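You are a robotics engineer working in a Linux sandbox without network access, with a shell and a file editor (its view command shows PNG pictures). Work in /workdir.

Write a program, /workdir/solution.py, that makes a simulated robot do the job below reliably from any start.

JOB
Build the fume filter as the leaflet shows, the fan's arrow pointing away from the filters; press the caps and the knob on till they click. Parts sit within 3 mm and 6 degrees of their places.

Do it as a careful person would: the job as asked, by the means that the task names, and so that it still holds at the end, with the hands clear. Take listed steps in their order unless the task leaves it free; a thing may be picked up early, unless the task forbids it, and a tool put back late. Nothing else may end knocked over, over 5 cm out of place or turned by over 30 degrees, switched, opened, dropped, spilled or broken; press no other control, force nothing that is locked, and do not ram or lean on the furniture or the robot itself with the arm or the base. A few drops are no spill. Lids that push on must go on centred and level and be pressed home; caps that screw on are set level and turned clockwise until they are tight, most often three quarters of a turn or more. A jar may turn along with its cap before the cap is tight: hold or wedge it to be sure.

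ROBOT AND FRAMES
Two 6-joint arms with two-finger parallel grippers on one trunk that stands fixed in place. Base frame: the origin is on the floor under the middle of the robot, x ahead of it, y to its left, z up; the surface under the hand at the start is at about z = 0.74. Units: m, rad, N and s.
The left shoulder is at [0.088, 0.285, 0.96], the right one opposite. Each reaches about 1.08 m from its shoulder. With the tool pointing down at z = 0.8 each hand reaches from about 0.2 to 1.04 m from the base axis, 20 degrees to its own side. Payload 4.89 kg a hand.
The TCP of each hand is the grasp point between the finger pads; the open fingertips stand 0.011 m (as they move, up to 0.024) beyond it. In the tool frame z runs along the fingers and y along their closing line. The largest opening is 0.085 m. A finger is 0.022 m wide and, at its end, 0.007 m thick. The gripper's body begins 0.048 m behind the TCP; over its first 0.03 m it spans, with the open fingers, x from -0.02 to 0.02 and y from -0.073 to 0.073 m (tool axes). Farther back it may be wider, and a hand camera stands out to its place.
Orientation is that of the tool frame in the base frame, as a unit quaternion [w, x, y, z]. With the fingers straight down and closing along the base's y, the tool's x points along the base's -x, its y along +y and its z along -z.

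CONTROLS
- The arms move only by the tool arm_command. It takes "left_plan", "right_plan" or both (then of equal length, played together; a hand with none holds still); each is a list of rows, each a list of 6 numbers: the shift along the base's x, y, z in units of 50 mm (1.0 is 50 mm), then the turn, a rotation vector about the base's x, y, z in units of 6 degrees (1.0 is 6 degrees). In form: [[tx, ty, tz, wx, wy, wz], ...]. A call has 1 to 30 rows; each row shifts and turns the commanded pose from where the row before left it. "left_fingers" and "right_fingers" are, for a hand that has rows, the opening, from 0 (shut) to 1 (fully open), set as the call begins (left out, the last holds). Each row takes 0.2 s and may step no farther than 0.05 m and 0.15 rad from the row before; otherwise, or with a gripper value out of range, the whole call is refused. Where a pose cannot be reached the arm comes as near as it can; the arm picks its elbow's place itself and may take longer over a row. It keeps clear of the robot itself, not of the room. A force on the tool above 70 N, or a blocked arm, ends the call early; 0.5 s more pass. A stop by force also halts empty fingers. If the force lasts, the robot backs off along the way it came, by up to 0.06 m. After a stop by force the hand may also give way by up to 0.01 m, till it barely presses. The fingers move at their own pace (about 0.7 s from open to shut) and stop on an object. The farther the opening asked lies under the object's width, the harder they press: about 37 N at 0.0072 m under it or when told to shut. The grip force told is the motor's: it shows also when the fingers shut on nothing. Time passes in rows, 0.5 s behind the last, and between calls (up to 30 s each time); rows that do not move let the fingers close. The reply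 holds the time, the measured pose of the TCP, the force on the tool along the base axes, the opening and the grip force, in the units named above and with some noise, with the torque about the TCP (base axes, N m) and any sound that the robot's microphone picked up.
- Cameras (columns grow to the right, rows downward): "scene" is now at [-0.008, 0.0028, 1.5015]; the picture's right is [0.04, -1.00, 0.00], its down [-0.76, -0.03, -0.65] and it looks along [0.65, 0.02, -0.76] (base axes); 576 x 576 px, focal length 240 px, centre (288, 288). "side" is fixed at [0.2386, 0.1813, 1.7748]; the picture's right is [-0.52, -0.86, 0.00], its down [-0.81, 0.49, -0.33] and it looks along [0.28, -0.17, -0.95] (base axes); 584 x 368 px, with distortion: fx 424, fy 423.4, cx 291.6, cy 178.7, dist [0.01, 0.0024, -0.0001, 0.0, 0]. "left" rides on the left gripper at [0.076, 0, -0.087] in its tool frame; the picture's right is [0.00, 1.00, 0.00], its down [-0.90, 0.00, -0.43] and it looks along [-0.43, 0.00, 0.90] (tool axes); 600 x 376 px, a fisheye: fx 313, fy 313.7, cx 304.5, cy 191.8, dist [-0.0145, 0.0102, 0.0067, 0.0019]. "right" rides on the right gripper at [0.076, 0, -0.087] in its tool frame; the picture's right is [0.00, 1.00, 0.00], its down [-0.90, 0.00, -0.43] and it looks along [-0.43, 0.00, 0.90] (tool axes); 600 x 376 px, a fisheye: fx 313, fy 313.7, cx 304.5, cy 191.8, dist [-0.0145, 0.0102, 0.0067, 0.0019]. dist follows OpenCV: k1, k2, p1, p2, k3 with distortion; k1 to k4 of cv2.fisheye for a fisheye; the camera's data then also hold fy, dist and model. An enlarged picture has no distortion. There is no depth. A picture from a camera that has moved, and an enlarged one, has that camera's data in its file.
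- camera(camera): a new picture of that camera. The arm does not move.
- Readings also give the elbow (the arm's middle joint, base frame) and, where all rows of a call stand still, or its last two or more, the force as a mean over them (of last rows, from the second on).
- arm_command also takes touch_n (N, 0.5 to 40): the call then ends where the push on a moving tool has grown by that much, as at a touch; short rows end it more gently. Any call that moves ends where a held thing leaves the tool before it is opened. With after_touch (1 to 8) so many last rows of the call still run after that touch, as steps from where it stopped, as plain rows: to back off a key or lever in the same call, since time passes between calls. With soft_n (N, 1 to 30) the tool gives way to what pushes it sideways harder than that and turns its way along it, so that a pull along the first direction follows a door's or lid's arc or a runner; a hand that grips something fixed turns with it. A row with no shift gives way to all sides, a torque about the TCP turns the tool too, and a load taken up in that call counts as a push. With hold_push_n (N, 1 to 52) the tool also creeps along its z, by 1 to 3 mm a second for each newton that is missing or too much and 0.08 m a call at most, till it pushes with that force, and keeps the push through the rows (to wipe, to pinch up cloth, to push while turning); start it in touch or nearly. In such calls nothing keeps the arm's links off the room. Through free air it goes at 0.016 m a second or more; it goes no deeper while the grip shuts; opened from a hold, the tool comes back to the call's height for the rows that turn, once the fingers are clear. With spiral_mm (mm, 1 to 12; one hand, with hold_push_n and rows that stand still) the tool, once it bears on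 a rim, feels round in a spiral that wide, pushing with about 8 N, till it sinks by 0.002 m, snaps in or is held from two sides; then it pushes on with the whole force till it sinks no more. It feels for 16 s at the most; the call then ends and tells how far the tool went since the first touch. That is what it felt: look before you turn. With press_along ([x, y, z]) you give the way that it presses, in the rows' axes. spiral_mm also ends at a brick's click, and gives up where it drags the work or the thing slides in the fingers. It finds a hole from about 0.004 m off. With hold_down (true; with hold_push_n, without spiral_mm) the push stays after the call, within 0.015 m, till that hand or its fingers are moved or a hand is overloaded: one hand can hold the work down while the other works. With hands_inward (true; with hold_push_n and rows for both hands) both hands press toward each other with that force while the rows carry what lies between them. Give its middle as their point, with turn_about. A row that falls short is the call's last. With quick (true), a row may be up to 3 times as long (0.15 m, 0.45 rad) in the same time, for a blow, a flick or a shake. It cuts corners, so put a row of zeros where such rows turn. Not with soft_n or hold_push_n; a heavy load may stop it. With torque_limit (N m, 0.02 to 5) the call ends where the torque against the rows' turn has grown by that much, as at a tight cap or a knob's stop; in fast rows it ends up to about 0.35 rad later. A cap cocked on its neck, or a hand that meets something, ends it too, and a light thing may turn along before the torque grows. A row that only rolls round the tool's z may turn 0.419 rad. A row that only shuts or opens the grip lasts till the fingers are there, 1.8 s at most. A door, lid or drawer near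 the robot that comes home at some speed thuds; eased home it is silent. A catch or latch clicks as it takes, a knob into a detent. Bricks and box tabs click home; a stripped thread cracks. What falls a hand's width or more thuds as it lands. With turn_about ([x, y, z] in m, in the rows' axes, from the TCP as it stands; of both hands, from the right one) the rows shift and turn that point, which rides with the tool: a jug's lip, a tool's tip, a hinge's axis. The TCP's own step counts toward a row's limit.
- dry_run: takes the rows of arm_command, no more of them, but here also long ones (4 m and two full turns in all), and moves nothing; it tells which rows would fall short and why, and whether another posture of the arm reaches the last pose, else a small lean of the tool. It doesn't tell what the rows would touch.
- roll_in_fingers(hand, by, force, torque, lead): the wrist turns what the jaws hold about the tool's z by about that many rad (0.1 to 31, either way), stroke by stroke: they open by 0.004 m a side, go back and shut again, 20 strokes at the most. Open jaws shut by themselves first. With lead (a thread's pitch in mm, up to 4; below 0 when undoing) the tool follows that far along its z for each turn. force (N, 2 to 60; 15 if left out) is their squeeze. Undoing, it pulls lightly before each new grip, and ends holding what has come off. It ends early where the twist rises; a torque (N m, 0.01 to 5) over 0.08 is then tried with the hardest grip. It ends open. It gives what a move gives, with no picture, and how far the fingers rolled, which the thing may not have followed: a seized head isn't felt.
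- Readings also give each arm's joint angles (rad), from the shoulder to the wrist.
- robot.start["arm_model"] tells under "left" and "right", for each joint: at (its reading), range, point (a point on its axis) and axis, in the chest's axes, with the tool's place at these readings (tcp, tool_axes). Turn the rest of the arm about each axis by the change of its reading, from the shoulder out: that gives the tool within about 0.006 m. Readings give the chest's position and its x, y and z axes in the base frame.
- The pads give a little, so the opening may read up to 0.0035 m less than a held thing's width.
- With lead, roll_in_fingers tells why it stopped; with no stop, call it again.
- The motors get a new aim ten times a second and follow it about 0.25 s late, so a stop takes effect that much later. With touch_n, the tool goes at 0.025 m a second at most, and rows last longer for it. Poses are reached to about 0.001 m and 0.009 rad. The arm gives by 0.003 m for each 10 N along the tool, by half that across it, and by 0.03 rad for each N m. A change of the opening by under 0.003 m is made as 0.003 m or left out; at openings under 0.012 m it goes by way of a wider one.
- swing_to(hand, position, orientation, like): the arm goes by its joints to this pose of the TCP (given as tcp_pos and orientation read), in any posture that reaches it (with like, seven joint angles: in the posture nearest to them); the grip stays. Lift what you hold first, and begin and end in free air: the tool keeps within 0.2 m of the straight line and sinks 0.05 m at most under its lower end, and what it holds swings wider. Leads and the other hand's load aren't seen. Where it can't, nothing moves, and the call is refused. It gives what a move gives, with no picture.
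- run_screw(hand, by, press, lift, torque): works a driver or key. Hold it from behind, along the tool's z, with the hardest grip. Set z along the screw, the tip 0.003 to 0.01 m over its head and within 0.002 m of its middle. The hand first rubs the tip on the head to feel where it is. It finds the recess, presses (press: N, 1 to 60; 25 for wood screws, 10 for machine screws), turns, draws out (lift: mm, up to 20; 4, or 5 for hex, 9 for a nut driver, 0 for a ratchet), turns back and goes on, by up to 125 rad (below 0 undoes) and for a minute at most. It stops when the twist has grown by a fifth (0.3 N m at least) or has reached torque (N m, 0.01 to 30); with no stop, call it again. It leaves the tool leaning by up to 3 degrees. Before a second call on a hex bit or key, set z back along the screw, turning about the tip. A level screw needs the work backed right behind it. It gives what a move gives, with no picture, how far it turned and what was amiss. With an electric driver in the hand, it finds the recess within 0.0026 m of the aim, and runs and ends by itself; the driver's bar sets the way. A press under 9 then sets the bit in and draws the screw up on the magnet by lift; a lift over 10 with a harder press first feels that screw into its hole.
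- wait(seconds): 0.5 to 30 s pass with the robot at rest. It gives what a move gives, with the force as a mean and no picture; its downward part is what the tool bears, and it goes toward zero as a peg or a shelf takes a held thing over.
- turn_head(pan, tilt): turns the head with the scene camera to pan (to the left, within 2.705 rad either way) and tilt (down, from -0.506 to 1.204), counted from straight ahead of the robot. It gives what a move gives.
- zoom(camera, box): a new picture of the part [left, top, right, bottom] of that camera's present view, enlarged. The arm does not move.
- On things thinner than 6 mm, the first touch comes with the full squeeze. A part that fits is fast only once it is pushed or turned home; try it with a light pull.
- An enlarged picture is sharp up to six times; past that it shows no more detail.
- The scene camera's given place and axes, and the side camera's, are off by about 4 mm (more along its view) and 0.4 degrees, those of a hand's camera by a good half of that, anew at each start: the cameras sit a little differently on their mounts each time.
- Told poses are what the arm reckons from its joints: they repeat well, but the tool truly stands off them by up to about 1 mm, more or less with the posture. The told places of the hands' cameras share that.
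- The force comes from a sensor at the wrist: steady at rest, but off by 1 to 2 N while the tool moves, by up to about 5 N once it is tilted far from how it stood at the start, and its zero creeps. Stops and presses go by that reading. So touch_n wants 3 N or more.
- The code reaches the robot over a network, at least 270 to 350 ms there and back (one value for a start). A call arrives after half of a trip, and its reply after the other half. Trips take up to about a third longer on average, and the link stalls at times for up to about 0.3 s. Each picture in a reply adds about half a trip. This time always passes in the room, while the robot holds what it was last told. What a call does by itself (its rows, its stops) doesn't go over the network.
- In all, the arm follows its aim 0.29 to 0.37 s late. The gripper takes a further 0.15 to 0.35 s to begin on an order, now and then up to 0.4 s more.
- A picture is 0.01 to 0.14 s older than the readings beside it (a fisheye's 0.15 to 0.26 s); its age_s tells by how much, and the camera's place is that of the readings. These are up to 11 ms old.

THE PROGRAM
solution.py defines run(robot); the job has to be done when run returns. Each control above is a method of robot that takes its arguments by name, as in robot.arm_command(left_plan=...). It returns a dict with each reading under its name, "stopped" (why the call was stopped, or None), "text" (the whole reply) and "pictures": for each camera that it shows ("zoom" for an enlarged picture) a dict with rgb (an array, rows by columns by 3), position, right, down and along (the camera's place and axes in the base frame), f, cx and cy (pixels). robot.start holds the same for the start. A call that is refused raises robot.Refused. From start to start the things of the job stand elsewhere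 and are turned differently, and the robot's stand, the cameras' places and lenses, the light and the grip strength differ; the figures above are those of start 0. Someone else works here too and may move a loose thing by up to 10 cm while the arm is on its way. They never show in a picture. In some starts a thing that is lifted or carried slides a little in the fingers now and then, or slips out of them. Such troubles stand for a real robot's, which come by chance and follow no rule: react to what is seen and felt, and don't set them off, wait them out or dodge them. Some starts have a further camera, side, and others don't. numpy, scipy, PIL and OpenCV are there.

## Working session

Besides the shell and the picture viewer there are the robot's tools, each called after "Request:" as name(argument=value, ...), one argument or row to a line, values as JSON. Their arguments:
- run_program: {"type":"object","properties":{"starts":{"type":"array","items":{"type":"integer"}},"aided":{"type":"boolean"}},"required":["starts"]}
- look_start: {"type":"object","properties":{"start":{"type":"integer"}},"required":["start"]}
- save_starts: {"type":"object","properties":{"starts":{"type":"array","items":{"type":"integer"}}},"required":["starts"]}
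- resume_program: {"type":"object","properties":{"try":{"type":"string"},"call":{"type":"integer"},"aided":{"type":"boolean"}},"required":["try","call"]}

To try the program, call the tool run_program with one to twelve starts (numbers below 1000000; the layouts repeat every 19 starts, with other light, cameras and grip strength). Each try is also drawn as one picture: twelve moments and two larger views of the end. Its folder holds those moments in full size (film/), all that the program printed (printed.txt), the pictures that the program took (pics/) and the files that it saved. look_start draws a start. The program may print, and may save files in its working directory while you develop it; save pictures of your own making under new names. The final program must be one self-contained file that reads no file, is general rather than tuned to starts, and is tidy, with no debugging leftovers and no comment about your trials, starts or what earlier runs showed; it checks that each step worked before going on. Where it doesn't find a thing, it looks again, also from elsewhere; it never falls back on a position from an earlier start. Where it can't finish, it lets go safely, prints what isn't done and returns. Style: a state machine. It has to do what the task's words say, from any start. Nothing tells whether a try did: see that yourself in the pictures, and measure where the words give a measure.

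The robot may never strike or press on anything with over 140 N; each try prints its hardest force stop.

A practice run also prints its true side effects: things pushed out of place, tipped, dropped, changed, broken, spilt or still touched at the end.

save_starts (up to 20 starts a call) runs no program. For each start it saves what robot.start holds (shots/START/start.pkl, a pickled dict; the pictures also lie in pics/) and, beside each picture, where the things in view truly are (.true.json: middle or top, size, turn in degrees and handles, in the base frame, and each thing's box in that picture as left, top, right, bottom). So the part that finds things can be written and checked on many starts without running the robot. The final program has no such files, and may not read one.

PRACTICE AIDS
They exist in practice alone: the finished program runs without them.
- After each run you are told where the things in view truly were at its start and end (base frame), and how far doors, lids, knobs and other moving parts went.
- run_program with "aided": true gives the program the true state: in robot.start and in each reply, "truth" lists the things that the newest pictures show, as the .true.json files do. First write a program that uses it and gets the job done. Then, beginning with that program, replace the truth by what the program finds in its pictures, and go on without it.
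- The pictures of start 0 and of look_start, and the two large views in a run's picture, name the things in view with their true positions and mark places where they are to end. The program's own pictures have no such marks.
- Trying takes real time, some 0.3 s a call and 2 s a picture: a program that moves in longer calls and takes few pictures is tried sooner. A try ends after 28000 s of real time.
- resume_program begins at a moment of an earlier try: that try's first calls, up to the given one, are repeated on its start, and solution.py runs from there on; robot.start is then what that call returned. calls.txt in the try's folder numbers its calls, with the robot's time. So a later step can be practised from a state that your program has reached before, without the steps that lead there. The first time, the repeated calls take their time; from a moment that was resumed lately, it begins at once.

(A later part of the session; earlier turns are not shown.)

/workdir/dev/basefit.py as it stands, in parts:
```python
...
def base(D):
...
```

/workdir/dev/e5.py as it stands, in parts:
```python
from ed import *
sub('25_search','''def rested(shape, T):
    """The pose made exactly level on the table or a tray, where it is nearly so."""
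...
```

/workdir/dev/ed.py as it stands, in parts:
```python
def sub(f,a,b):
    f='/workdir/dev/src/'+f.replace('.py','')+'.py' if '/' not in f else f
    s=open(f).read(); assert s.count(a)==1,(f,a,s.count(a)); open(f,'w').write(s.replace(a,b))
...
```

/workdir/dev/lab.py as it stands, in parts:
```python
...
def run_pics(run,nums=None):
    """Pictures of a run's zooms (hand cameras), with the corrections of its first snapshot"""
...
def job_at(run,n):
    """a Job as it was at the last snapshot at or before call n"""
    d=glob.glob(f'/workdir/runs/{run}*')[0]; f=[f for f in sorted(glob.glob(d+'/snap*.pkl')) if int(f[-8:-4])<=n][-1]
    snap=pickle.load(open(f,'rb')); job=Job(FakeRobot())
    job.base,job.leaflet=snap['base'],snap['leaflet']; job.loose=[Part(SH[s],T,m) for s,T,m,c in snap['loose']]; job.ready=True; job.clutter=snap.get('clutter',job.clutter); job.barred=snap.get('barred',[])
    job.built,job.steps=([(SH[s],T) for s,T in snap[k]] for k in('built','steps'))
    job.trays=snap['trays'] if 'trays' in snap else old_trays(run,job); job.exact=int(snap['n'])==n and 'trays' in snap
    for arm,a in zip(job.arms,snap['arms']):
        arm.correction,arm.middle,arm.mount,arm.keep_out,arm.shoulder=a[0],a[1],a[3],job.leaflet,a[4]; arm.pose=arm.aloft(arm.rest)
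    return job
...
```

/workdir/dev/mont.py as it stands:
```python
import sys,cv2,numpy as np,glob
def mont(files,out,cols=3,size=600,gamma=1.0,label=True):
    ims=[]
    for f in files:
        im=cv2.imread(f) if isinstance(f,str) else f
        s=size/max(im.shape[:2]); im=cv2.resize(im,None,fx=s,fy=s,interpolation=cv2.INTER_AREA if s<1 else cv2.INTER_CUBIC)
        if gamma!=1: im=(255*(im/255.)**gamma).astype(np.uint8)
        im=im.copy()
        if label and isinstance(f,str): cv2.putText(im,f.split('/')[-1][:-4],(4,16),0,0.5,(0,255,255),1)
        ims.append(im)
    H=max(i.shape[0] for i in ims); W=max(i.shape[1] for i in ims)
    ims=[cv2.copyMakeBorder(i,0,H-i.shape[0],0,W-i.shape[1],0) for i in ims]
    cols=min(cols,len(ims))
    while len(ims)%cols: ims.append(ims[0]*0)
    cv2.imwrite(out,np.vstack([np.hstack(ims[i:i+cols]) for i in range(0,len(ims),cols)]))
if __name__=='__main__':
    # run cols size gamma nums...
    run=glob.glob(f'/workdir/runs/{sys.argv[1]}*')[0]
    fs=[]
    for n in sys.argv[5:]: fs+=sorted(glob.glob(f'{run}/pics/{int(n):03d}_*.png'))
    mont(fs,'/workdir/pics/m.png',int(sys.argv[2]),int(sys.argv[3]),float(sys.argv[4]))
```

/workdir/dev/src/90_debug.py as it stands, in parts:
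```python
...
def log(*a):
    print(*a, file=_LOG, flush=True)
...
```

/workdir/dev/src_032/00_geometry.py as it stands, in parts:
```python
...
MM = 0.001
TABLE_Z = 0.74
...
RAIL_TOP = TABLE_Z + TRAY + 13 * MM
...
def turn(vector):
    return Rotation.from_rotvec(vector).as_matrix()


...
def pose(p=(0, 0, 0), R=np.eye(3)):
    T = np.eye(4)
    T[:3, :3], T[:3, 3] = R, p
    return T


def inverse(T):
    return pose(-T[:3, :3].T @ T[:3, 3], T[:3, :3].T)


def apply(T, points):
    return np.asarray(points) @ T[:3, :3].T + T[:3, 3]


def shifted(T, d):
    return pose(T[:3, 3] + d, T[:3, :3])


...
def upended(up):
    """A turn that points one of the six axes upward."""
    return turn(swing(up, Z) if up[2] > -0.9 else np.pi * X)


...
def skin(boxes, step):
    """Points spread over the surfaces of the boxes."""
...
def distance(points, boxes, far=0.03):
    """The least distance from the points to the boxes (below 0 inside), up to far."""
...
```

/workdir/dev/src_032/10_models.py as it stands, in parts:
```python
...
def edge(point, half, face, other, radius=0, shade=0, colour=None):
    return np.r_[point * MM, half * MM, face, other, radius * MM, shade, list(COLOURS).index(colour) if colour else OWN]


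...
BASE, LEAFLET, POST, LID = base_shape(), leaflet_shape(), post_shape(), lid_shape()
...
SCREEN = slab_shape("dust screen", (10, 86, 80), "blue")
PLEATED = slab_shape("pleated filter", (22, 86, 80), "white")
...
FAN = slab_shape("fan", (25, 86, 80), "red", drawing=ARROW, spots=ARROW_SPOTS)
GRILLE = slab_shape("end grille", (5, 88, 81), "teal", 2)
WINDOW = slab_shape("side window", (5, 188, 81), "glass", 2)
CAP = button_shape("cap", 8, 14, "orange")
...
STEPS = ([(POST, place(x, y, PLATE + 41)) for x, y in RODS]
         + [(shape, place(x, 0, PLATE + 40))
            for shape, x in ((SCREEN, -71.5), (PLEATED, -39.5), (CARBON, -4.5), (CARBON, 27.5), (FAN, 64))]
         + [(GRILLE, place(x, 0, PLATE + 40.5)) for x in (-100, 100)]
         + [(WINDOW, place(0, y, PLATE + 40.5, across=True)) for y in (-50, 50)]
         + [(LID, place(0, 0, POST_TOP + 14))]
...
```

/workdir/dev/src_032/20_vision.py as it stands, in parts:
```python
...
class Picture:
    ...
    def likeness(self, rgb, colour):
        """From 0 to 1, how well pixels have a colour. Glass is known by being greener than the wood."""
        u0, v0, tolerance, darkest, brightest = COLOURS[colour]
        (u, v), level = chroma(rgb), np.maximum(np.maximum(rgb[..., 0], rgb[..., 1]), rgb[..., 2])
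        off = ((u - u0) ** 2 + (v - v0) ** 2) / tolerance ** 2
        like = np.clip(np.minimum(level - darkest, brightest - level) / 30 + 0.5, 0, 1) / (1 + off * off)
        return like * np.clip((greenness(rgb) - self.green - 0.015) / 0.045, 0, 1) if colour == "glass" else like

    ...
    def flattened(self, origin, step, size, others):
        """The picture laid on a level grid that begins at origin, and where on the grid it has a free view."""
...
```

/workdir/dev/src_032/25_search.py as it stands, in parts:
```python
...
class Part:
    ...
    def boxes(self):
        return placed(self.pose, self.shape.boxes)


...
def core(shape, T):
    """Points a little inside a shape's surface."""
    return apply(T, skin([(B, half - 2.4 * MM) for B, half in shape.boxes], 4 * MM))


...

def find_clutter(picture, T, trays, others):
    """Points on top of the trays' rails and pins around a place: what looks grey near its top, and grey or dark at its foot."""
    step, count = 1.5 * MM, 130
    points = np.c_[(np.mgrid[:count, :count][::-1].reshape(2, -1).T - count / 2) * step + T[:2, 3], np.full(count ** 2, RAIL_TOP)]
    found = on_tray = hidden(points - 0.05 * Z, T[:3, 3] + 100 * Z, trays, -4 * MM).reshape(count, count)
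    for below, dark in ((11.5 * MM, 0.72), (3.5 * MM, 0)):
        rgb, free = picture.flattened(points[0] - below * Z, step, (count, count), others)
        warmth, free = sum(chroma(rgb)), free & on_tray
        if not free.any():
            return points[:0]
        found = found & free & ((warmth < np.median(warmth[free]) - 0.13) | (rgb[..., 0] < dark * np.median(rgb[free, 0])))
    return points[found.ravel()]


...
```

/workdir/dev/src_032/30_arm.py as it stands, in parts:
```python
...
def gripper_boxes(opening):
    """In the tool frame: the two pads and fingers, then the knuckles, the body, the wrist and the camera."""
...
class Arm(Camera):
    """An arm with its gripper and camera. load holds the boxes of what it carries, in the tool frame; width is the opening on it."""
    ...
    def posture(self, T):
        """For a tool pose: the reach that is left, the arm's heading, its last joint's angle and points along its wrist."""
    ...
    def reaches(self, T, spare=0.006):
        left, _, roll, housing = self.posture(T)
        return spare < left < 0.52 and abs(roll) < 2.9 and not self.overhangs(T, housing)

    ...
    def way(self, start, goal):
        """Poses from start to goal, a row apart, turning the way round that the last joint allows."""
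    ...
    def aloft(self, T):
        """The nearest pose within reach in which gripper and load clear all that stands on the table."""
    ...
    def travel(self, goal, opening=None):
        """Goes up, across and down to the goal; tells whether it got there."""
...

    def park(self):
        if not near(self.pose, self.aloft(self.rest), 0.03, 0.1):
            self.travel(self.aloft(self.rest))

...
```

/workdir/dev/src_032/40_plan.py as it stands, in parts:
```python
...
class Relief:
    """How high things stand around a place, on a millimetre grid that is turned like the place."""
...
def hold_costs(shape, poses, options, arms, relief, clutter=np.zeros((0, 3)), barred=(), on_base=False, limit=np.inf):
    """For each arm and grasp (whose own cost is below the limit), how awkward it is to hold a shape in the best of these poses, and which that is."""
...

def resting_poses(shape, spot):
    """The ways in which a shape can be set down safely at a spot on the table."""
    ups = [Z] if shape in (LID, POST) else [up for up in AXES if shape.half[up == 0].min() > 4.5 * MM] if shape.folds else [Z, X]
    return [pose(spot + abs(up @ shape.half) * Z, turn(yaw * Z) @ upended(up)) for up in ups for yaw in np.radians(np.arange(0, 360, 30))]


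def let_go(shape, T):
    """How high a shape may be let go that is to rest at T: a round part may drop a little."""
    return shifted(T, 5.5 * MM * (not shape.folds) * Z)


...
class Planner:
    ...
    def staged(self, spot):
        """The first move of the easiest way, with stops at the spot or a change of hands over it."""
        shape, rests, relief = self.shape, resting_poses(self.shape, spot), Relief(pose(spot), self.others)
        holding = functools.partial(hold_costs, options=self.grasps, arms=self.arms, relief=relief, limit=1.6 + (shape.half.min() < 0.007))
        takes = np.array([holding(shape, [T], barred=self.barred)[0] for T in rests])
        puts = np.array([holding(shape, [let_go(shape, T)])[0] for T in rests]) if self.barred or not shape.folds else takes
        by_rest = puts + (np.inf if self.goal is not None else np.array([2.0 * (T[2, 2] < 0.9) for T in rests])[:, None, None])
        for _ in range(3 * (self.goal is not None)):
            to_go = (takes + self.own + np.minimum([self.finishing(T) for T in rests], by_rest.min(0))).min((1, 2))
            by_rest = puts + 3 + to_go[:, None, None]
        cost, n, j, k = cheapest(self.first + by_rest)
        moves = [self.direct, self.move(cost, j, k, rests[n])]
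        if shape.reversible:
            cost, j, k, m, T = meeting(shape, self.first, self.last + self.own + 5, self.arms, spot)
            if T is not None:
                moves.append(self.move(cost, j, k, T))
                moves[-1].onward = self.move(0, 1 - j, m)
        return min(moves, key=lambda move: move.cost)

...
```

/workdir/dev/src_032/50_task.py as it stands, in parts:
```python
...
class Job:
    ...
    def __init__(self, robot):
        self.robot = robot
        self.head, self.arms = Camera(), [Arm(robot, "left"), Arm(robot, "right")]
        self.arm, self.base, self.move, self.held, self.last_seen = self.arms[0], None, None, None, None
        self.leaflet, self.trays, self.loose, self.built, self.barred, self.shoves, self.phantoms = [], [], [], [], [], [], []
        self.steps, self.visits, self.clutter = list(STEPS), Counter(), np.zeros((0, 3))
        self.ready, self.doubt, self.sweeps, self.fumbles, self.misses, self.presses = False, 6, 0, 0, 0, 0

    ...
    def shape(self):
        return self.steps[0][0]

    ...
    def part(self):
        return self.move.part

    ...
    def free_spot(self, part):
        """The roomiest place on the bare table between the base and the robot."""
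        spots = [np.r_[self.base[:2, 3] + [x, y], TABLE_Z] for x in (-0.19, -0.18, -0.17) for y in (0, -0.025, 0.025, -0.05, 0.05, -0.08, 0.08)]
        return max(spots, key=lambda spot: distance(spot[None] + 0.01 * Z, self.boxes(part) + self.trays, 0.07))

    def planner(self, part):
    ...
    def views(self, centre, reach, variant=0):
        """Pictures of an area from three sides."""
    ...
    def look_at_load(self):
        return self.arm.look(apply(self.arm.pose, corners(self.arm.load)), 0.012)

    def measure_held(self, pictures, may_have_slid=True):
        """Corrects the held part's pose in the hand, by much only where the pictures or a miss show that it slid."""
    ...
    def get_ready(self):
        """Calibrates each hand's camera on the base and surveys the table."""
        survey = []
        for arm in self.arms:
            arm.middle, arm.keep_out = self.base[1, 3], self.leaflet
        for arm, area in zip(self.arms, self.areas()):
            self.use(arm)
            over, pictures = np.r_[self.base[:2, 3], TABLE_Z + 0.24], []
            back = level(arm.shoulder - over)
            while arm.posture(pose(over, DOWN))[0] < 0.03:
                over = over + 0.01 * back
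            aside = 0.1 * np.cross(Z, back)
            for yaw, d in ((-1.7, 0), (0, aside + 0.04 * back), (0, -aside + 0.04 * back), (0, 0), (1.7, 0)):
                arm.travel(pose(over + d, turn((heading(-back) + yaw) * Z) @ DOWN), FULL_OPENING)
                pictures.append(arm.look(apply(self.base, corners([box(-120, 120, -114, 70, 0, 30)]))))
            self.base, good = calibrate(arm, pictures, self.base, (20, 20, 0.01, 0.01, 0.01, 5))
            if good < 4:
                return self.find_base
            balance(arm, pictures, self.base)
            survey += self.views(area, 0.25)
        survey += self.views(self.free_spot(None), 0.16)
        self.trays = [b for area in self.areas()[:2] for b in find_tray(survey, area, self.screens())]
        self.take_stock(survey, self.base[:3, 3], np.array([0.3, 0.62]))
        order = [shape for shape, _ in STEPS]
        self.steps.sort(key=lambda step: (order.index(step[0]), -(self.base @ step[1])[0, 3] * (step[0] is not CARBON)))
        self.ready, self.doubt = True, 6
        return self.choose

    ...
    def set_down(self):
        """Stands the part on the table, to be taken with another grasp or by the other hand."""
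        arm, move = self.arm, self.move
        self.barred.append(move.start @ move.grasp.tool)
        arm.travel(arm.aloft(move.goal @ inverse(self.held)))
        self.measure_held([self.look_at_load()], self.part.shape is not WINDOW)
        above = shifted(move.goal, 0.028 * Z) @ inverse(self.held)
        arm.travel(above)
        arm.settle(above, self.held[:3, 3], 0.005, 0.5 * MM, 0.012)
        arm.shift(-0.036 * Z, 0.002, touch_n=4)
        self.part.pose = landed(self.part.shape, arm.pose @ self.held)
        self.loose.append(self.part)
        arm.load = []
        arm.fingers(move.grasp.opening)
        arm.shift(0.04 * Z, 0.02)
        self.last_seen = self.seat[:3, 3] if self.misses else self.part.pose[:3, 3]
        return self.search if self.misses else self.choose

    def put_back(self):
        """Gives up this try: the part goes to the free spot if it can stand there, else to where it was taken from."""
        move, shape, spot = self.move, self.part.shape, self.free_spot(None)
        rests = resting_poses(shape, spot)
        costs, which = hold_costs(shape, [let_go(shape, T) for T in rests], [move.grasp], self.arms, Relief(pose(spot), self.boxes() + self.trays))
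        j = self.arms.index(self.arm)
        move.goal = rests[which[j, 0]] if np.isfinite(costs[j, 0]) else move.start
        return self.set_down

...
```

View /workdir/pics/m.png

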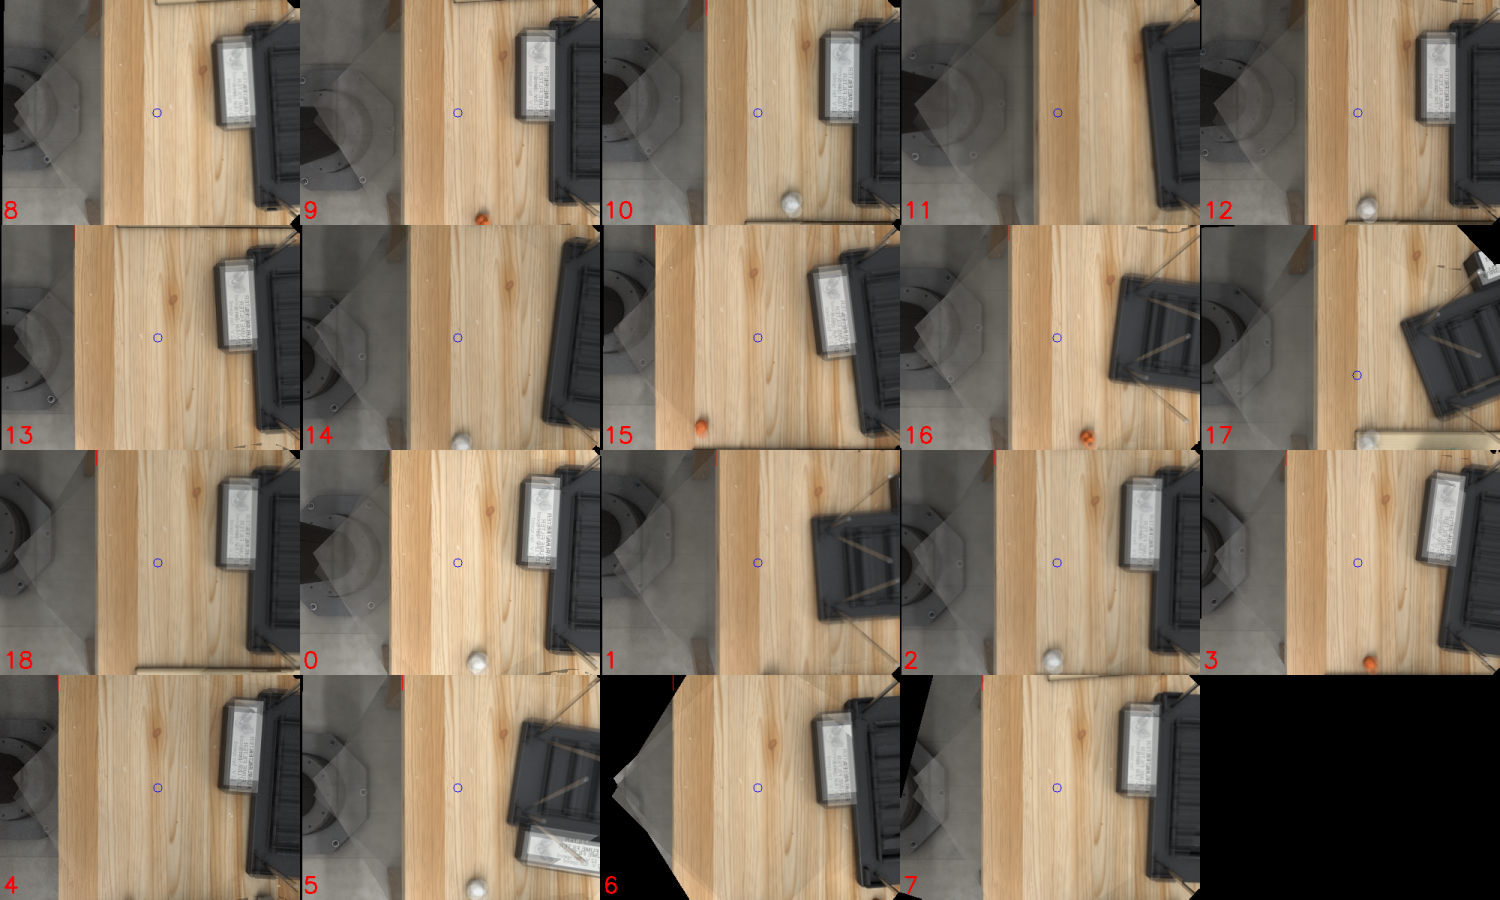

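```bash
cd /workdir; sed -n 1,125p dev/src/20_vision.py; cat dev/src/90_debug.py
```

```text
# ---------------------------------------------------------------- pictures

class Camera:
    """What has been learnt about a camera: the correction of its mounting and the gains of its colours."""
    correction, gain = np.eye(4), np.ones(3)


def camera_pose(data):
    u, _, v = np.linalg.svd(np.array([data["right"], data["down"], data["along"]]).T)
    return pose(data["position"], u @ v)


def square_around(pixels, width, height):
    """A square zoom box around the pixels, inside the picture."""
    pixels = np.clip(pixels, 0, [width, height])
    low, high = pixels.min(0), pixels.max(0)
    side = int(np.clip((high - low).max() + 10, 60, height))
    left, top = np.clip((low + high - side) / 2, 0, [width - side, height - side]).astype(int).tolist()
    return [left, top, left + side, top + side]


def chroma(rgb):
    log = np.log(rgb + 10)
    return log[..., 0] - log[..., 1], log[..., 1] - log[..., 2]


def greenness(rgb):
    u, v = chroma(rgb)
    return 0.7 * v - u


def unlike_glass(rgb):
    """How far colours are from the pale blue-green with which a window veils what is behind it."""
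    u, v = chroma(rgb)
    return np.sqrt((u + 0.12) ** 2 + (v + 0.03) ** 2 + (0.15 * np.log((rgb.max(-1) + 10) / 180)) ** 2)


class Picture:
    """An enlarged (pinhole) picture, its camera, and the boxes of the gripper that stands in it."""

    def __init__(self, data, camera, blockers):
        rgb = (data["rgb"] * camera.gain).astype(np.float32)
        self.rgb = np.where(data["rgb"] > 253, rgb.max(-1, keepdims=True), rgb)
        self.told, self.camera, self.blockers = camera_pose(data), camera, blockers
        self.f, self.centre = data["f"], np.array([data["cx"], data["cy"]]) - 0.5
        small = cv2.resize(self.rgb, (60, 60), interpolation=cv2.INTER_AREA)
        wood = small[self.likeness(small, "wood") > 0.3]
        self.green = np.percentile(greenness(wood), 40) if len(wood) > 100 else 0.02

    @property
    def pose(self):
        return self.told @ self.camera.correction

    def project(self, points):
        local = apply(inverse(self.pose), points)
        return self.f * local[..., :2] / np.maximum(local[..., 2:], 1e-3) + self.centre

    def holds(self, pixels, border=3):
        return ((pixels > border) & (pixels < np.array(self.rgb.shape[1::-1]) - 1 - border)).all(-1)

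    def shows(self, points, others=()):
        seen = self.holds(self.project(points), 8)
        seen[seen] = ~hidden(points[seen], self.pose[:3, 3], self.blockers + list(others), 1 * MM)
        return seen

    def sample(self, pixels):
        return cv2.remap(self.rgb, pixels.astype(np.float32), None, cv2.INTER_LINEAR, borderMode=cv2.BORDER_REPLICATE)

    def likeness(self, rgb, colour):
        """From 0 to 1, how well pixels have a colour. Glass is known by being greener than the wood."""
        u0, v0, tolerance, darkest, brightest = COLOURS[colour]
        (u, v), level = chroma(rgb), np.maximum(np.maximum(rgb[..., 0], rgb[..., 1]), rgb[..., 2])
        off = ((u - u0) ** 2 + (v - v0) ** 2) / tolerance ** 2
        like = np.clip(np.minimum(level - darkest, brightest - level) / 30 + 0.5, 0, 1) / (1 + off * off)
        return like * np.clip((greenness(rgb) - self.green - 0.015) / 0.045, 0, 1) if colour == "glass" else like

    def matches(self, rgb, colours):
        """The likeness of each row of pixels to its own colour, given by number."""
        like = np.zeros(rgb.shape[:-1])
        for i in np.unique(colours):
            like[colours == i] = self.likeness(rgb[colours == i], list(COLOURS)[int(i)])
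        return like

    def flattened(self, origin, step, size, others):
        """The picture laid on a level grid that begins at origin, and where on the grid it has a free view."""
        C, side = self.pose, len(self.rgb)
        K = np.array([[self.f, 0, self.centre[0]], [0, self.f, self.centre[1]], [0, 0, 1]])
        H = K @ C[:3, :3].T @ np.c_[step * X, step * Y, origin - C[:3, 3]]
        grid = np.mgrid[3:side:6, 3:side:6][::-1].reshape(2, -1).T
        rays = unit(np.c_[grid, np.ones(len(grid))] @ np.linalg.inv(K).T @ C[:3, :3].T)
        points = C[:3, 3] + rays * (origin[2] - C[2, 3]) / np.minimum(rays[:, 2:], -0.1)
        free = ~hidden(points, C[:3, 3], self.blockers + list(others), 0) & (rays[:, 2] < -0.35)
        free = cv2.resize(free.reshape(side // 6, -1).astype(np.float32), (side, side))
        rgb, free = (cv2.warpPerspective(layer, H, size, flags=cv2.INTER_LINEAR | cv2.WARP_INVERSE_MAP)
                     for layer in (self.rgb, free))
        return rgb, cv2.erode(free, np.ones((3, 3))) > 0.9


def outline(shape, T, picture, others=()):
    """The edges of a shape that the picture should show: points, half lengths, outward directions, which are rims."""
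    R, eye, edges = T[:3, :3], picture.pose[:3, 3], shape.edges
    points, along, face, other = apply(T, edges[:, :3]), edges[:, 3:6] @ R.T, edges[:, 6:9] @ R.T, edges[:, 9:12] @ R.T
    ray = unit(points - eye)
    a, b = -(face * ray).sum(1), -(other * ray).sum(1)
    out = unit(np.cross(along, ray))
    out *= np.where((out * (other - 0.01 * face)).sum(1) < 0, -1, 1)[:, None]
    points, marked = points + edges[:, 12:13] * out, edges[:, 13] != 0
    keep = np.where(marked, a > 0.1, (a * b < 0) | (edges[:, 12] == 0) & (np.minimum(a, b) > 0.12))
    keep &= np.abs((unit(along) * ray).sum(1)) < 0.985
    keep[keep] = picture.shows(points[keep], others)
    keep[keep] = ~hidden(points[keep], eye, placed(T, shape.boxes), -0.3 * MM)
    return points[keep], along[keep], out[keep], ((a * b < 0) & ~marked)[keep], keep


CHANNELS = np.array([[0.33, 0.34, 0.33], [0.8, -0.8, 0], [0.5, 0.5, -1.0]], np.float32).T


def probe(shape, T, picture, others, doubt):
    """Cuts across a shape's expected edges as far as its pose is in doubt.

    For each cut: how a step of the pose and of the camera moves it, the offsets (px) and weights
    of the clearest edges found on it, and the picture's scale there.
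    """
    points, along, out, rim, keep = outline(shape, T, picture, others)
    if not len(points):


# ======== development hooks (not part of the final program)
import pickle, time, traceback, os
np.set_printoptions(precision=2, suppress=True, linewidth=200, sign=' ')
STOPLEN = 400
_LOG = open('log.txt', 'w')
_S = dict(t=0, n=0, pics=0, job=None, state='')
def log(*a):
    print(*a, file=_LOG, flush=True)
def _show(T):
    return np.r_[T[:3, 3] * 1000, np.degrees(turn_of(T[:3, :3]))]
def _d(A, B):
    d = difference(A, B); return np.r_[d[:3] * 1000, np.degrees(d[3:])]
class _Robot:
    def __init__(s, r): s.r = r; s.start = r.start; s.Refused = r.Refused
    def __getattr__(s, k):
        def call(**kw):
            _S['n'] += 1
            job = _S['job']
            if DROP and k == 'arm_command' and job and job.arm.load and _S.get('drop') is not None and job.arm.name + '_plan' in kw and _S['state'] in _S['when'] and 'hold_push_n' not in kw:
                key = job.arm.name + '_plan'; rows = kw[key]; fk = job.arm.name + '_fingers'; opt = {a: b for a, b in kw.items() if a != key}
                if len(rows) > _S['drop']:
                    n = _S['drop']; _S['drop'] = None; log('    INJECT', _S['state'], n); ins = _S['state'] == 'insert'
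                    if n:
                        rep = s.r.arm_command(**{key: rows[:n]}, **opt); _S['n'] += 1
                        if rep['stopped']: return rep
                    m = 0 if ins else 3
                    s.r.arm_command(**{key: (rows[n:n + m] + [STILL] * 3)[:3], fk: min((job.arm.opening + (.0035 if ins else .012)) / FULL_OPENING, 1) if job.arm.opening > .01 else .16}); _S['n'] += 1
                    rep = s.r.arm_command(**{key: [STILL] * 5, fk: 0 if job.arm.opening < .05 else 1})
                    log('    after inject o', round(rep[job.arm.name + '_opening'] * 1000, 1))
                    if abs(rep[job.arm.name + '_opening'] - job.arm.width) > .003:
                        rep['stopped'] = 'it has left the tool' if rep[job.arm.name + '_opening'] > job.arm.width else 'touch'
                        return rep
                    kw[key] = rows[n + m:] + [STILL]; kw[key] = kw[key][:30]; _S['n'] += 1
                else:
                    _S['drop'] -= len(rows)
            rep = getattr(s.r, k)(**kw)
            _S['t'] = rep.get('t', _S['t'])
            if k == 'zoom': _S['pics'] += 1
            if k == 'arm_command':
                h = 'left' if 'left_plan' in kw else 'right'
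                extra = ' '.join(f'{a[-7:]}={np.round(b, 2)}' for a, b in kw.items() if 'plan' not in a)
                notes = [l for l in rep['text'].split('\n') if not l.startswith(('t:', 'left_', 'right_', 'chest', 'head', 'left joints allow', 'right joints allow', 'stopped', 'hardest press', 'stops so far'))]
                hp = [l for l in rep['text'].split('\n') if l.startswith('hardest press')]
                if hp and hp != _S.get('hp'): _S['hp'] = hp; notes += hp
                log(f"    #{_S['n']} {_S['t']:.0f}s {h[0]} {len(kw[h + '_plan'])}r", extra or '', np.array(rep[h + '_tcp_pos']) * 1000, 'F', np.array(rep[h + '_ft_force']),
                    'o', round(rep[h + '_opening'] * 1000, 1), str(rep['stopped'] or '').replace('the force on the tool changed by as much as was asked', 'TOUCH').replace('the commanded pose now lies on', '')[:STOPLEN], ' '.join(notes)[:300])
            return rep
        return call
_fit = fit
def fit(shape, start, pictures, spread, others=(), axes=np.eye(3)):
    T, q = _fit(shape, start, pictures, spread, others, axes)
    if _S['state'] not in ('get_ready', 'search', 'find_base'):
        d = _d(T, start); log(f"    fit#{_S['n']} {shape.name} s={spread[0]} q={q:.2f}", np.r_[d[:3] @ axes, d[3:] @ axes])
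        if DRAW and (spread[:2] not in ((4, 0.35), (1, 1)) or q > 0.8):
            pic = pictures[-1]; im = (255 * (pic.rgb[..., ::-1] / 255) ** .7).astype(np.uint8).copy()
            pts, al = outline(shape, T, pic, others)[:2]
            for p, r in zip(pic.project(pts - al * .6), pic.project(pts + al * .6)):
                cv2.line(im, tuple((p * 16).astype(int).tolist()), tuple((r * 16).astype(int).tolist()), (255, 0, 255), 1, cv2.LINE_AA, 4)
            cv2.imwrite(f"fit{_S['n']:04d}_{shape.name.split()[-1]}{spread[0]}.jpg", im, [cv2.IMWRITE_JPEG_QUALITY, 85])
    return T, q
_settle = Arm.settle
def settle(self, goal, point, *a, **k):
    n = _S['n']; _settle(self, goal, point, *a, **k)
    log('    settled', _S['n'] - n, (apply(self.pose, point) - apply(goal, point)) * 1000, _d(self.pose, goal)[3:])
Arm.settle = settle
_push = Arm.push_home
def push_home(self, most):
    rng = _S.setdefault('rng', np.random.default_rng(int(abs(self.correction[0, 3]) * 1e9)))
    job = _S['job']
    if NOPUSH and not job.shape.folds and job.visits[job.insert] < 2:
        if _S['state'] == 'insert': _S['skip'] = rng.random()
        if _S.get('skip', 1) < (NOPUSH if _S['state'] == 'insert' else NOPUSH / 3): return log('    SKIPPED PUSH')
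    _push(self, most)
Arm.push_home = push_home
_stock = Job.take_stock
def take_stock(self, pictures, centre, reach):
    before = list(self.loose); old = [p.pose for p in before]; _stock(self, pictures, centre, reach)
    log('   stock', (centre * 1000).round(), 'new:', ' | '.join(f'{p.shape.name} {p.merit:.2f} {_show(p.pose).round().astype(int).tolist()}' for p in self.loose if p not in before),
        'gone:', [p.shape.name for p in before if p not in self.loose], 'moved:', [(p.shape.name, _d(p.pose, T).round().astype(int).tolist()) for p, T in zip(before, old) if p.pose is not T])
Job.take_stock = take_stock
_sight = sight
def sight(shape, start, pictures, spread, others):
    T, m = _sight(shape, start, pictures, spread, others)
    if _S['state'] == 'inspect': log(f'    merit={m:.2f}')
    return T, m
_SHAPES = dict(BASE=BASE, POST=POST, LID=LID, SCREEN=SCREEN, PLEATED=PLEATED, CARBON=CARBON, FAN=FAN, GRILLE=GRILLE, WINDOW=WINDOW, CAP=CAP, KNOB=KNOB)
def _snapshot(job):
    nm = {v: k for k, v in _SHAPES.items()}
    return dict(base=job.base, leaflet=job.leaflet, trays=job.trays, loose=[(nm[p.shape], p.pose, p.merit, None) for p in job.loose], built=[(nm[s], T) for s, T in job.built],
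                steps=[(nm[s], T) for s, T in job.steps], arms=[(a.correction, a.middle, a.lens, a.mount, a.shoulder) for a in job.arms], gains=[a.gain for a in job.arms], n=_S['n'], clutter=job.clutter, barred=job.barred)
_enter = Job.enter
def enter(self, state):
    _S['state'] = name = state.__name__; _S['job'] = self
    if DROP and name == 'grip':
        rng = _S.setdefault('rng', np.random.default_rng(int(abs(self.arms[0].correction[0, 3]) * 1e9)))
        done = _S.setdefault('dropped', set()); first = len(self.built) not in done; done.add(len(self.built))
        when = rng.choice(['grip', 'carry', 'align', 'insert'], p=[.05, .25, .25, .45]); long = ENTRY[self.shape] > 20
        _S['when'] = (when,) + ('set_down', 'hand_over') * (when == 'carry')
        rows = dict(grip=(8, 10), carry=(2, 16), align=(1, 14), insert=(0, 26 if long else 14))[when]
        _S['drop'] = int(rng.integers(*rows)) if first and rng.random() < DROP else None
    if DROP and name == 'search' and self.visits[state] >= 16: raise GiveUp('not found')
    if name in ('choose', 'search') and self.steps:
        snap = _snapshot(self)
        if _S.get('lens'): snap['arms'] = [(a, b, None, d, e) for a, b, c, d, e in snap['arms']]
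        _S['lens'] = 1
        pickle.dump(snap, open(f"snap{_S['n']:04d}.pkl", 'wb'))
        if len(self.built) >= STOP_AFTER: return None
    extra = ''
    if name == 'approach':
        m = self.move; extra = f"{m.arm.name} cost {m.cost:.1f} final {m.final or m.onward and 'Hand' or not m.grasp.width and ('Drag' if m.grasp.depth else 'Push')} tilt {np.degrees(np.arccos(-(m.start @ m.grasp.tool)[2, 2] * .9999999)):.0f} of {m.part.shape.name} way {(m.goal[:2, 3] - m.start[:2, 3]).round(3).tolist()} at {_show(m.start).round()}"
    if name in ('release', 'insert', 'recover') or name == 'carry' and self.misses: extra = f'height {self.height() * 1000:.1f}'
    if name == 'recover': extra += f' at {_show(self.arm.pose @ self.held).round()}'
    log(f"{name} [{len(self.built)} {self.shape.name if self.steps else ''}] #{_S['n']} {_S['t']:.0f}s cpu {time.process_time():.0f}", extra)
    return _enter(self, state)
Job.enter = enter
_run = run
def run(robot):
    if RESUME:
        import base64, zlib
        snap = pickle.loads(zlib.decompress(base64.b64decode(RESUME)))
        robot.start['pictures'] = {n: dict(a[2], rgb=np.zeros((376, 600, 3))) for n, a in zip(('left', 'right'), snap['arms'])}
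        robot.start['arm_model'] = {n: dict(point=[a[4] - robot.start['chest position']]) for n, a in zip(('left', 'right'), snap['arms'])}
        _S['n'] = snap['n']
        def find_base(job):
            job.base, job.leaflet, job.trays = snap['base'], snap['leaflet'], snap['trays']
            job.loose = [Part(_SHAPES[s], T, m) for s, T, m, c in snap['loose']]; job.ready = True
            job.built, job.steps = ([(_SHAPES[s], T) for s, T in snap[k]] for k in ('built', 'steps'))
            for arm, a in zip(job.arms, snap['arms']):
                arm.correction, arm.middle, arm.mount, arm.keep_out = a[0], a[1], a[3], job.leaflet
            for arm, g in zip(job.arms, snap.get('gains', [])): arm.gain = g
            return job.choose
        Job.find_base = find_base
    try:
        _run(_Robot(robot))
    except Exception:
        log(traceback.format_exc()); print(traceback.format_exc()[-600:])
    print(f"end t={_S['t']:.0f} calls={_S['n']} pics={_S['pics']} cpu={time.process_time():.0f}")
```

```bash
cd /workdir/dev; cat ed.py; cat > /tmp/e1.py <<'EOF'
from ed import *
sub('25_search','''def find_clutter(''','''def find_edge(pictures, middle):
    """How far ahead of the robot the table's wood begins, in front of a point."""
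    step, origin, wood = 2 * MM, middle - [0.4, 0.1, 0], 0
    for picture in pictures:
        rgb, free = picture.flattened(origin, step, (100, 100), ())
        wood = wood + ((picture.likeness(rgb, "wood") - 0.3) * free).sum(0)
    return origin[0] + step * np.cumsum(wood).argmin()


def find_clutter(''')
sub('30_arm','''    def park(self):''','''    def skim(self, goal, boxes):
        """Goes straight to the goal if load, hand and wrist clear the boxes and the trays' rails all the way; tells whether it did."""
        points = skin(gripper_boxes(self.opening) + self.load, 0.01)
        clear = all(self.reaches(T) and apply(T, points)[:, 2].min() > RAIL_TOP + 6 * MM and distance(apply(T, points), boxes) > 0.015
                    and distance(self.posture(T)[3], boxes, 0.1) > 0.09 for T in self.way(self.pose, goal))
        return clear and not self.move(goal)

    def park(self):''')
sub('40_plan','''def resting_poses(shape, spot):
    """The ways in which a shape can be set down safely at a spot on the table."""''','''def resting_poses(shape, spot, others):
    """The ways in which a shape can be set down safely at a spot on the table, clear of other things."""''')
sub('40_plan','''    return [pose(spot + abs(up @ shape.half) * Z, turn(yaw * Z) @ upended(up)) for up in ups for yaw in np.radians(np.arange(0, 360, 30))]
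''','''    poses = [pose(spot + abs(up @ shape.half) * Z, turn(yaw * Z) @ upended(up)) for up in ups for yaw in np.radians(np.arange(0, 360, 30))]
    gaps = [distance(core(shape, T), others, 0.01) for T in poses]
    return [T for T, gap in zip(poses, gaps) if gap > max(gaps) - 2 * MM]
''')
sub('40_plan','resting_poses(self.shape, spot), Relief','resting_poses(self.shape, spot, self.others), Relief')
sub('50_task','''        move, shape, spot = self.move, self.part.shape, self.free_spot(None)
        rests = resting_poses(shape, spot)
        costs, which = hold_costs(shape, [let_go(shape, T) for T in rests], [move.grasp], self.arms, Relief(pose(spot), self.boxes() + self.trays))
''','''        move, shape, spot, others = self.move, self.part.shape, self.free_spot(None), self.boxes() + self.trays
        rests = resting_poses(shape, spot, others)
        costs, which = hold_costs(shape, [let_go(shape, T) for T in rests], [move.grasp], self.arms, Relief(pose(spot), others))
''')
sub('50_task','''        """The roomiest place on the bare table between the base and the robot."""
        spots = [np.r_[self.base[:2, 3] + [x, y], TABLE_Z] for x in (-0.19, -0.18, -0.17) for y in (0, -0.025, 0.025, -0.05, 0.05, -0.08, 0.08)]
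        return max(spots, key=lambda spot: distance(spot[None] + 0.01 * Z, self.boxes(part) + self.trays, 0.07))
''','''        """The roomiest place on the bare table between the base and the table's edge."""
        others, offsets = self.boxes(part) + self.trays, itertools.product(range(-190, -135, 10), (0, -25, 25, -50, 50, -80, 80))
        spots = [np.r_[self.base[:2, 3] + np.array(offset) * MM, TABLE_Z] for offset in offsets]
        return max(spots, key=lambda spot: distance(spot[None] + 0.01 * Z, others, min(spot[0] - self.edge, 0.07)))
''')
sub('50_task','''        self.steps, self.visits, self.clutter = list(STEPS), Counter(), np.zeros((0, 3))''','''        self.steps, self.visits, self.clutter, self.edge = list(STEPS), Counter(), np.zeros((0, 3)), 0.0''')
sub('50_task','''        survey += self.views(self.free_spot(None), 0.16)
''','''        survey += self.views(self.free_spot(None), 0.16)
        self.edge = find_edge(survey, self.base[:3, 3])
''')
sub('50_task','''        """Stands the part on the table, to be taken with another grasp or by the other hand."""
        arm, move = self.arm, self.move
        self.barred.append(move.start @ move.grasp.tool)
        arm.travel(arm.aloft(move.goal @ inverse(self.held)))
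        self.measure_held([self.look_at_load()], self.part.shape is not WINDOW)
        above = shifted(move.goal, 0.028 * Z) @ inverse(self.held)
        arm.travel(above)
''','''        """Stands the part on the table, for another grasp or the other hand. A round part could roll away, so it goes there low."""
        arm, move = self.arm, self.move
        self.barred.append(move.start @ move.grasp.tool)
        over = shifted(move.goal, 0.04 * Z) @ inverse(self.held)
        if self.part.shape.folds or not arm.skim(over, self.boxes()):
            arm.travel(arm.aloft(over))
        self.measure_held([self.look_at_load()], self.part.shape is not WINDOW)
        above = shifted(move.goal, 0.028 * Z) @ inverse(self.held)
        if not arm.skim(above, self.boxes()):
            arm.travel(above)
''')
sub('90_debug',"clutter=job.clutter, barred=job.barred)","clutter=job.clutter, barred=job.barred, edge=job.edge)")
sub('90_debug',"job.base, job.leaflet, job.trays = snap['base'], snap['leaflet'], snap['trays']","job.base, job.leaflet, job.trays, job.edge = snap['base'], snap['leaflet'], snap['trays'], snap.get('edge', 0.0)")
sub('90_debug',"_push = Arm.push_home","""_skim = Arm.skim
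def skim(self, goal, boxes):
    done = _skim(self, goal, boxes); log('    skim', done); return done
Arm.skim = skim
_push = Arm.push_home""")
EOF
cp -r src src_032b; PYTHONPATH=. python3 /tmp/e1.py
sed -i "s/job.barred=snap.get('barred',\[\])/job.barred=snap.get('barred',[]); job.edge=snap.get('edge',0.0)/" lab.py
cat > t32.py <<'EOF'
from lab import *
import time
for run in sorted(glob.glob('/workdir/runs/032_start*'))+sorted(glob.glob('/workdir/runs/022_start*'))+sorted(glob.glob('/workdir/runs/023_start*')):
    name=os.path.basename(run); L=int(name.split('start')[1])%19
    n=int(os.path.basename(sorted(glob.glob(run+'/snap*.pkl'))[0])[4:8])
    job=job_at(name,n)
    pics,_=run_pics(name,range(1,n+1))
    P=[pics[k] for k in sorted(pics)]; P=P[5:8]+P[13:]
    job.edge=find_edge(P,job.base[:3,3]); t=time.time(); s=job.free_spot(None); t=time.time()-t
    others=job.boxes()+job.trays
    print(name,L,len(P),'edge',round(job.edge*1000),'spot',((s-job.base[:3,3])*1000).round()[:2],'to edge',round((s[0]-job.edge)*1000),'room',round(distance(s[None]+.01*Z,others,.2)*1000),f'{t:.2f}s',[len(resting_poses(sh,s,others)) for sh in (POST,SCREEN,PLEATED,FAN,GRILLE,WINDOW,LID,CAP)])
EOF
./py t32.py
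```

```text
def sub(f,a,b):
    f='/workdir/dev/src/'+f.replace('.py','')+'.py' if '/' not in f else f
    s=open(f).read(); assert s.count(a)==1,(f,a,s.count(a)); open(f,'w').write(s.replace(a,b))
def between(f,a,b,new):
    f='/workdir/dev/src/'+f.replace('.py','')+'.py' if '/' not in f else f
    s=open(f).read(); assert s.count(a)==1,(f,a,s.count(a)); i=s.index(a); j=s.index(b,i+1) if b else len(s); open(f,'w').write(s[:i]+new+s[j:])
032_start217 8 9 edge 438 spot [-190.    0.] to edge 78 room 79 0.01s [12, 72, 72, 72, 24, 8, 2, 24]
032_start218 9 9 edge 387 spot [-190.    0.] to edge 78 room 79 0.01s [12, 72, 72, 72, 24, 8, 2, 24]
032_start219 10 9 edge 440 spot [-190.    0.] to edge 74 room 79 0.01s [12, 72, 72, 72, 24, 8, 2, 24]
032_start220 11 9 edge 383 spot [-150.    0.] to edge 74 room 82 0.01s [12, 72, 72, 72, 24, 8, 2, 24]
032_start221 12 9 edge 386 spot [-190.    0.] to edge 74 room 79 0.01s [12, 72, 72, 72, 24, 8, 2, 24]
032_start222 13 9 edge 392 spot [-190.    0.] to edge 114 room 79 0.01s [12, 72, 72, 72, 24, 8, 2, 24]
032_start223 14 9 edge 489 spot [-190.    0.] to edge 70 room 122 0.01s [12, 72, 72, 72, 24, 24, 2, 24]
032_start224 15 9 edge 390 spot [-190.    0.] to edge 140 room 78 0.01s [12, 72, 72, 72, 24, 8, 2, 24]
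032_start225 16 9 edge 439 spot [-180.  -80.] to edge 78 room 72 0.01s [12, 72, 72, 72, 24, 4, 12, 24]
032_start226 17 9 edge 485 spot [-180.  -80.] to edge 72 room 76 0.01s [12, 72, 72, 72, 24, 4, 12, 24]
032_start227 18 9 edge 538 spot [-190.    0.] to edge 86 room 79 0.01s [12, 72, 72, 72, 24, 8, 2, 24]
032_start228 0 9 edge 340 spot [-190.    0.] to edge 94 room 79 0.01s [12, 72, 72, 72, 24, 8, 2, 24]
022_start191 1 9 edge 487 spot [-180.   80.] to edge 70 room 68 0.01s [12, 72, 72, 72, 24, 24, 12, 24]
022_start192 2 9 edge 491 spot [-190.    0.] to edge 88 room 79 0.01s [12, 72, 72, 72, 24, 8, 2, 24]
022_start193 3 9 edge 538 spot [-190.    0.] to edge 100 room 79 0.01s [12, 72, 72, 72, 24, 12, 2, 24]
022_start194 4 9 edge 395 spot [-190.    0.] to edge 134 room 79 0.01s [12, 72, 72, 72, 24, 8, 2, 24]
022_start195 5 9 edge 488 spot [-190.    0.] to edge 78 room 71 0.01s [12, 72, 72, 72, 24, 4, 2, 24]
022_start196 6 9 edge 540 spot [-190.    0.] to edge 116 room 78 0.01s [12, 72, 72, 72, 24, 8, 2, 24]
022_start197 7 9 edge 541 spot [-190.    0.] to edge 104 room 79 0.01s [12, 72, 72, 72, 24, 8, 2, 24]
022_start198 8 9 edge 439 spot [-190.    0.] to edge 76 room 79 0.01s [12, 72, 72, 72, 24, 8, 2, 24]
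022_start199 9 9 edge 389 spot [-190.    0.] to edge 76 room 79 0.01s [12, 72, 72, 72, 24, 8, 2, 24]
022_start200 10 9 edge 439 spot [-190.    0.] to edge 76 room 79 0.01s [12, 72, 72, 72, 24, 8, 4, 24]
022_start201 11 9 edge 387 spot [-150.    0.] to edge 70 room 82 0.01s [12, 72, 72, 72, 24, 8, 2, 24]
022_start202 12 9 edge 391 spot [-180.   25.] to edge 78 room 71 0.01s [12, 72, 72, 72, 24, 4, 12, 24]
023_start203 13 9 edge 393 spot [-190.    0.] to edge 114 room 79 0.01s [12, 72, 72, 72, 24, 8, 2, 24]
023_start204 14 9 edge 484 spot [-190.    0.] to edge 74 room 122 0.01s [12, 72, 72, 72, 24, 24, 2, 24]
023_start205 15 9 edge 392 spot [-190.    0.] to edge 140 room 78 0.01s [12, 72, 72, 72, 24, 8, 2, 24]
023_start206 16 9 edge 438 spot [-190.    0.] to edge 70 room 71 0.01s [12, 72, 72, 72, 24, 4, 2, 24]
023_start207 17 9 edge 487 spot [-180.  -80.] to edge 70 room 76 0.01s [12, 72, 72, 72, 24, 4, 12, 24]
023_start208 18 9 edge 540 spot [-190.    0.] to edge 82 room 79 0.01s [12, 72, 72, 72, 24, 8, 2, 24]
023_start209 0 9 edge 340 spot [-190.    0.] to edge 92 room 79 0.01s [12, 72, 72, 72, 24, 8, 2, 24]
023_start210 1 9 edge 488 spot [-180.   80.] to edge 70 room 67 0.01s [12, 72, 72, 72, 24, 24, 12, 24]
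023_start211 2 9 edge 479 spot [-190.    0.] to edge 100 room 79 0.01s [12, 72, 72, 72, 24, 8, 2, 24]
023_start213 4 9 edge 393 spot [-190.    0.] to edge 136 room 79 0.01s [12, 72, 72, 72, 24, 8, 2, 24]
023_start214 5 9 edge 487 spot [-190.    0.] to edge 80 room 71 0.01s [12, 72, 72, 72, 24, 4, 2, 24]
023_start216 7 9 edge 538 spot [-190.    0.] to edge 106 room 79 0.01s [12, 72, 72, 72, 24, 8, 2, 24]
```

```bash
cd /workdir/dev; sed -n 1,95p src/10_models.py
```

```text
# ---------------------------------------------------------------- models of the parts (mm)

# Colours as log(red / green), log(green / blue), their tolerance, and the least and most brightness.
COLOURS = {"wood": (0.14, 0.23, 0.16, 60, 300), "black": (0.0, 0.0, 0.25, -50, 100),
           "white": (-0.02, 0.0, 0.13, 110, 400), "glass": (-0.03, 0.12, 0.25, 40, 300),
           "blue": (-0.4, -0.47, 0.36, 25, 300), "yellow": (0.15, 1.1, 0.55, 50, 300),
           "red": (0.97, -0.08, 0.45, 40, 300), "teal": (-0.85, 0.0, 0.5, 25, 300),
           "orange": (0.64, 0.65, 0.33, 60, 300)}
OWN = -1


# An edge sample is a row: its point, half its length, the normals of the two faces that meet there, the radius
# of the rounding, whether it gets darker (-1) or brighter (1) outward, and the colour on its inner side.

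def edge(point, half, face, other, radius=0, shade=0, colour=None):
    return np.r_[point * MM, half * MM, face, other, radius * MM, shade, list(COLOURS).index(colour) if colour else OWN]


def straight(a, b, face, other, step=8, **looks):
    a, b = np.array(a, float), np.array(b, float)
    count = int(np.linalg.norm(b - a) / step) + 1
    return [edge(a + (b - a) * (i + 0.5) / count, (b - a) / count * 0.4, face, other, **looks) for i in range(count)]


def polygon(points, z, face=Z, **looks):
    """The edges along an anticlockwise line of points in a level face."""
    return [row for a, b in zip(points, points[1:])
            for row in straight((*a, z), (*b, z), face, unit(np.cross([*np.subtract(b, a), 0], Z)), **looks)]


def frame(x0, x1, y0, y1, z, face=Z, radius=0, **looks):
    x0, x1, y0, y1 = x0 + radius, x1 - radius, y0 + radius, y1 - radius
    return polygon([(x0, y0), (x1, y0), (x1, y1), (x0, y1), (x0, y0)], z - radius * face[2], face, radius=radius, **looks)


def uprights(x, y, half, z0, z1, radius):
    """The upright edges of a square bar with rounded corners, which is round where radius is half."""
    return [row for a, b in itertools.product((-X, X), (-Y, Y)) for p in [np.array([x, y, 0]) + (half - radius) * (a + b)]
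            for row in straight(p + z0 * Z, p + z1 * Z, a, b, radius=radius)]


def ring(x, y, z, radius, face=Z, count=8, **looks):
    around = [turn(Z * 2 * np.pi * (i + 0.5) / count) @ X for i in range(count)]
    return [edge(np.array([x, y, z]) + radius * d, np.cross(Z, d) * radius * 1.5 / count, face, d, **looks) for d in around]


def marks(points, face, colour):
    """Spots whose colour tells which way round a part lies."""
    return [np.r_[np.array(point) * MM, face, list(COLOURS).index(colour)] for point in points]


def turned(edges, R):
    edges = np.array(edges)
    edges[:, :12] = (edges[:, :12].reshape(-1, 4, 3) @ R.T).reshape(-1, 12)
    return list(edges)


@dataclass(eq=False)
class Shape:
    """A kind of part about its middle, z up. folds: how often it looks the same in a turn about z (0: round)."""
    name: str
    size: tuple
    colour: str
    boxes: list
    edges: np.ndarray
    folds: int
    reversible: bool = False
    marks: tuple = ()

    def __post_init__(self):
        self.half = np.array(self.size) * MM / 2
        self.edges, self.marks = np.array(self.edges), np.reshape(self.marks, (-1, 7))
        self.edges[self.edges[:, 14] == OWN, 14] = list(COLOURS).index(self.colour)


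RODS = [(x, y) for x in (-100, 100) for y in (-50, 50)]
PLATE, POST_TOP, LID_TOP, ROD_TOP = 12, 94, 100, 108.2
SHAFT, COLLAR_TOP, SHAFT_TOP = (74, -92), 22, 31.5
RIBS = box(-80, 80, -46, 46, 0, 19)
OVER_BASE = [box(-118, 118, -68, 68, 0, 300), box(-10, 100, -112, -68, 0, 300)]


def base_shape():
    edges = frame(-118, 118, -68, 68, PLATE, Z, 1.5) + frame(-118, 118, -68, 68, 0, -Z, 1.5)
    edges = [row for row in edges if not (row[1] < -60 * MM and -14 * MM < row[0] < 104 * MM)]
    edges += [row for row in frame(-10, 100, -112, -68, 20, Z, 1.5) if row[1] < -72 * MM]
    edges += frame(-5, 95, -108, -72, 20.3, shade=-1, colour="white")
    edges += ring(*SHAFT, SHAFT_TOP, 2.4) + ring(*SHAFT, COLLAR_TOP, 6, colour="white")
    boxes = [box(-117, 117, -67, 67, 0, PLATE - 1), box(-9, 99, -111, -69, 0, 19), RIBS,
             box(SHAFT[0] - 2, SHAFT[0] + 2, SHAFT[1] - 2, SHAFT[1] + 2, 20, SHAFT_TOP - 1)]
    for x, y in RODS:
        edges += uprights(x, y, 2.45, 30, 106, 2.45) + ring(x, y, ROD_TOP, 1.5)
        boxes.append(box(x - 1.8, x + 1.8, y - 1.8, y + 1.8, PLATE, ROD_TOP - 1))
    for x, s in itertools.product((-58.5, -20.5, 11.5, 43.5), (-1, 1)):
        edges += straight((x + 6 * s, -36, 20), (x + 6 * s, 36, 20), Z, s * X, 12, shade=-1)
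```

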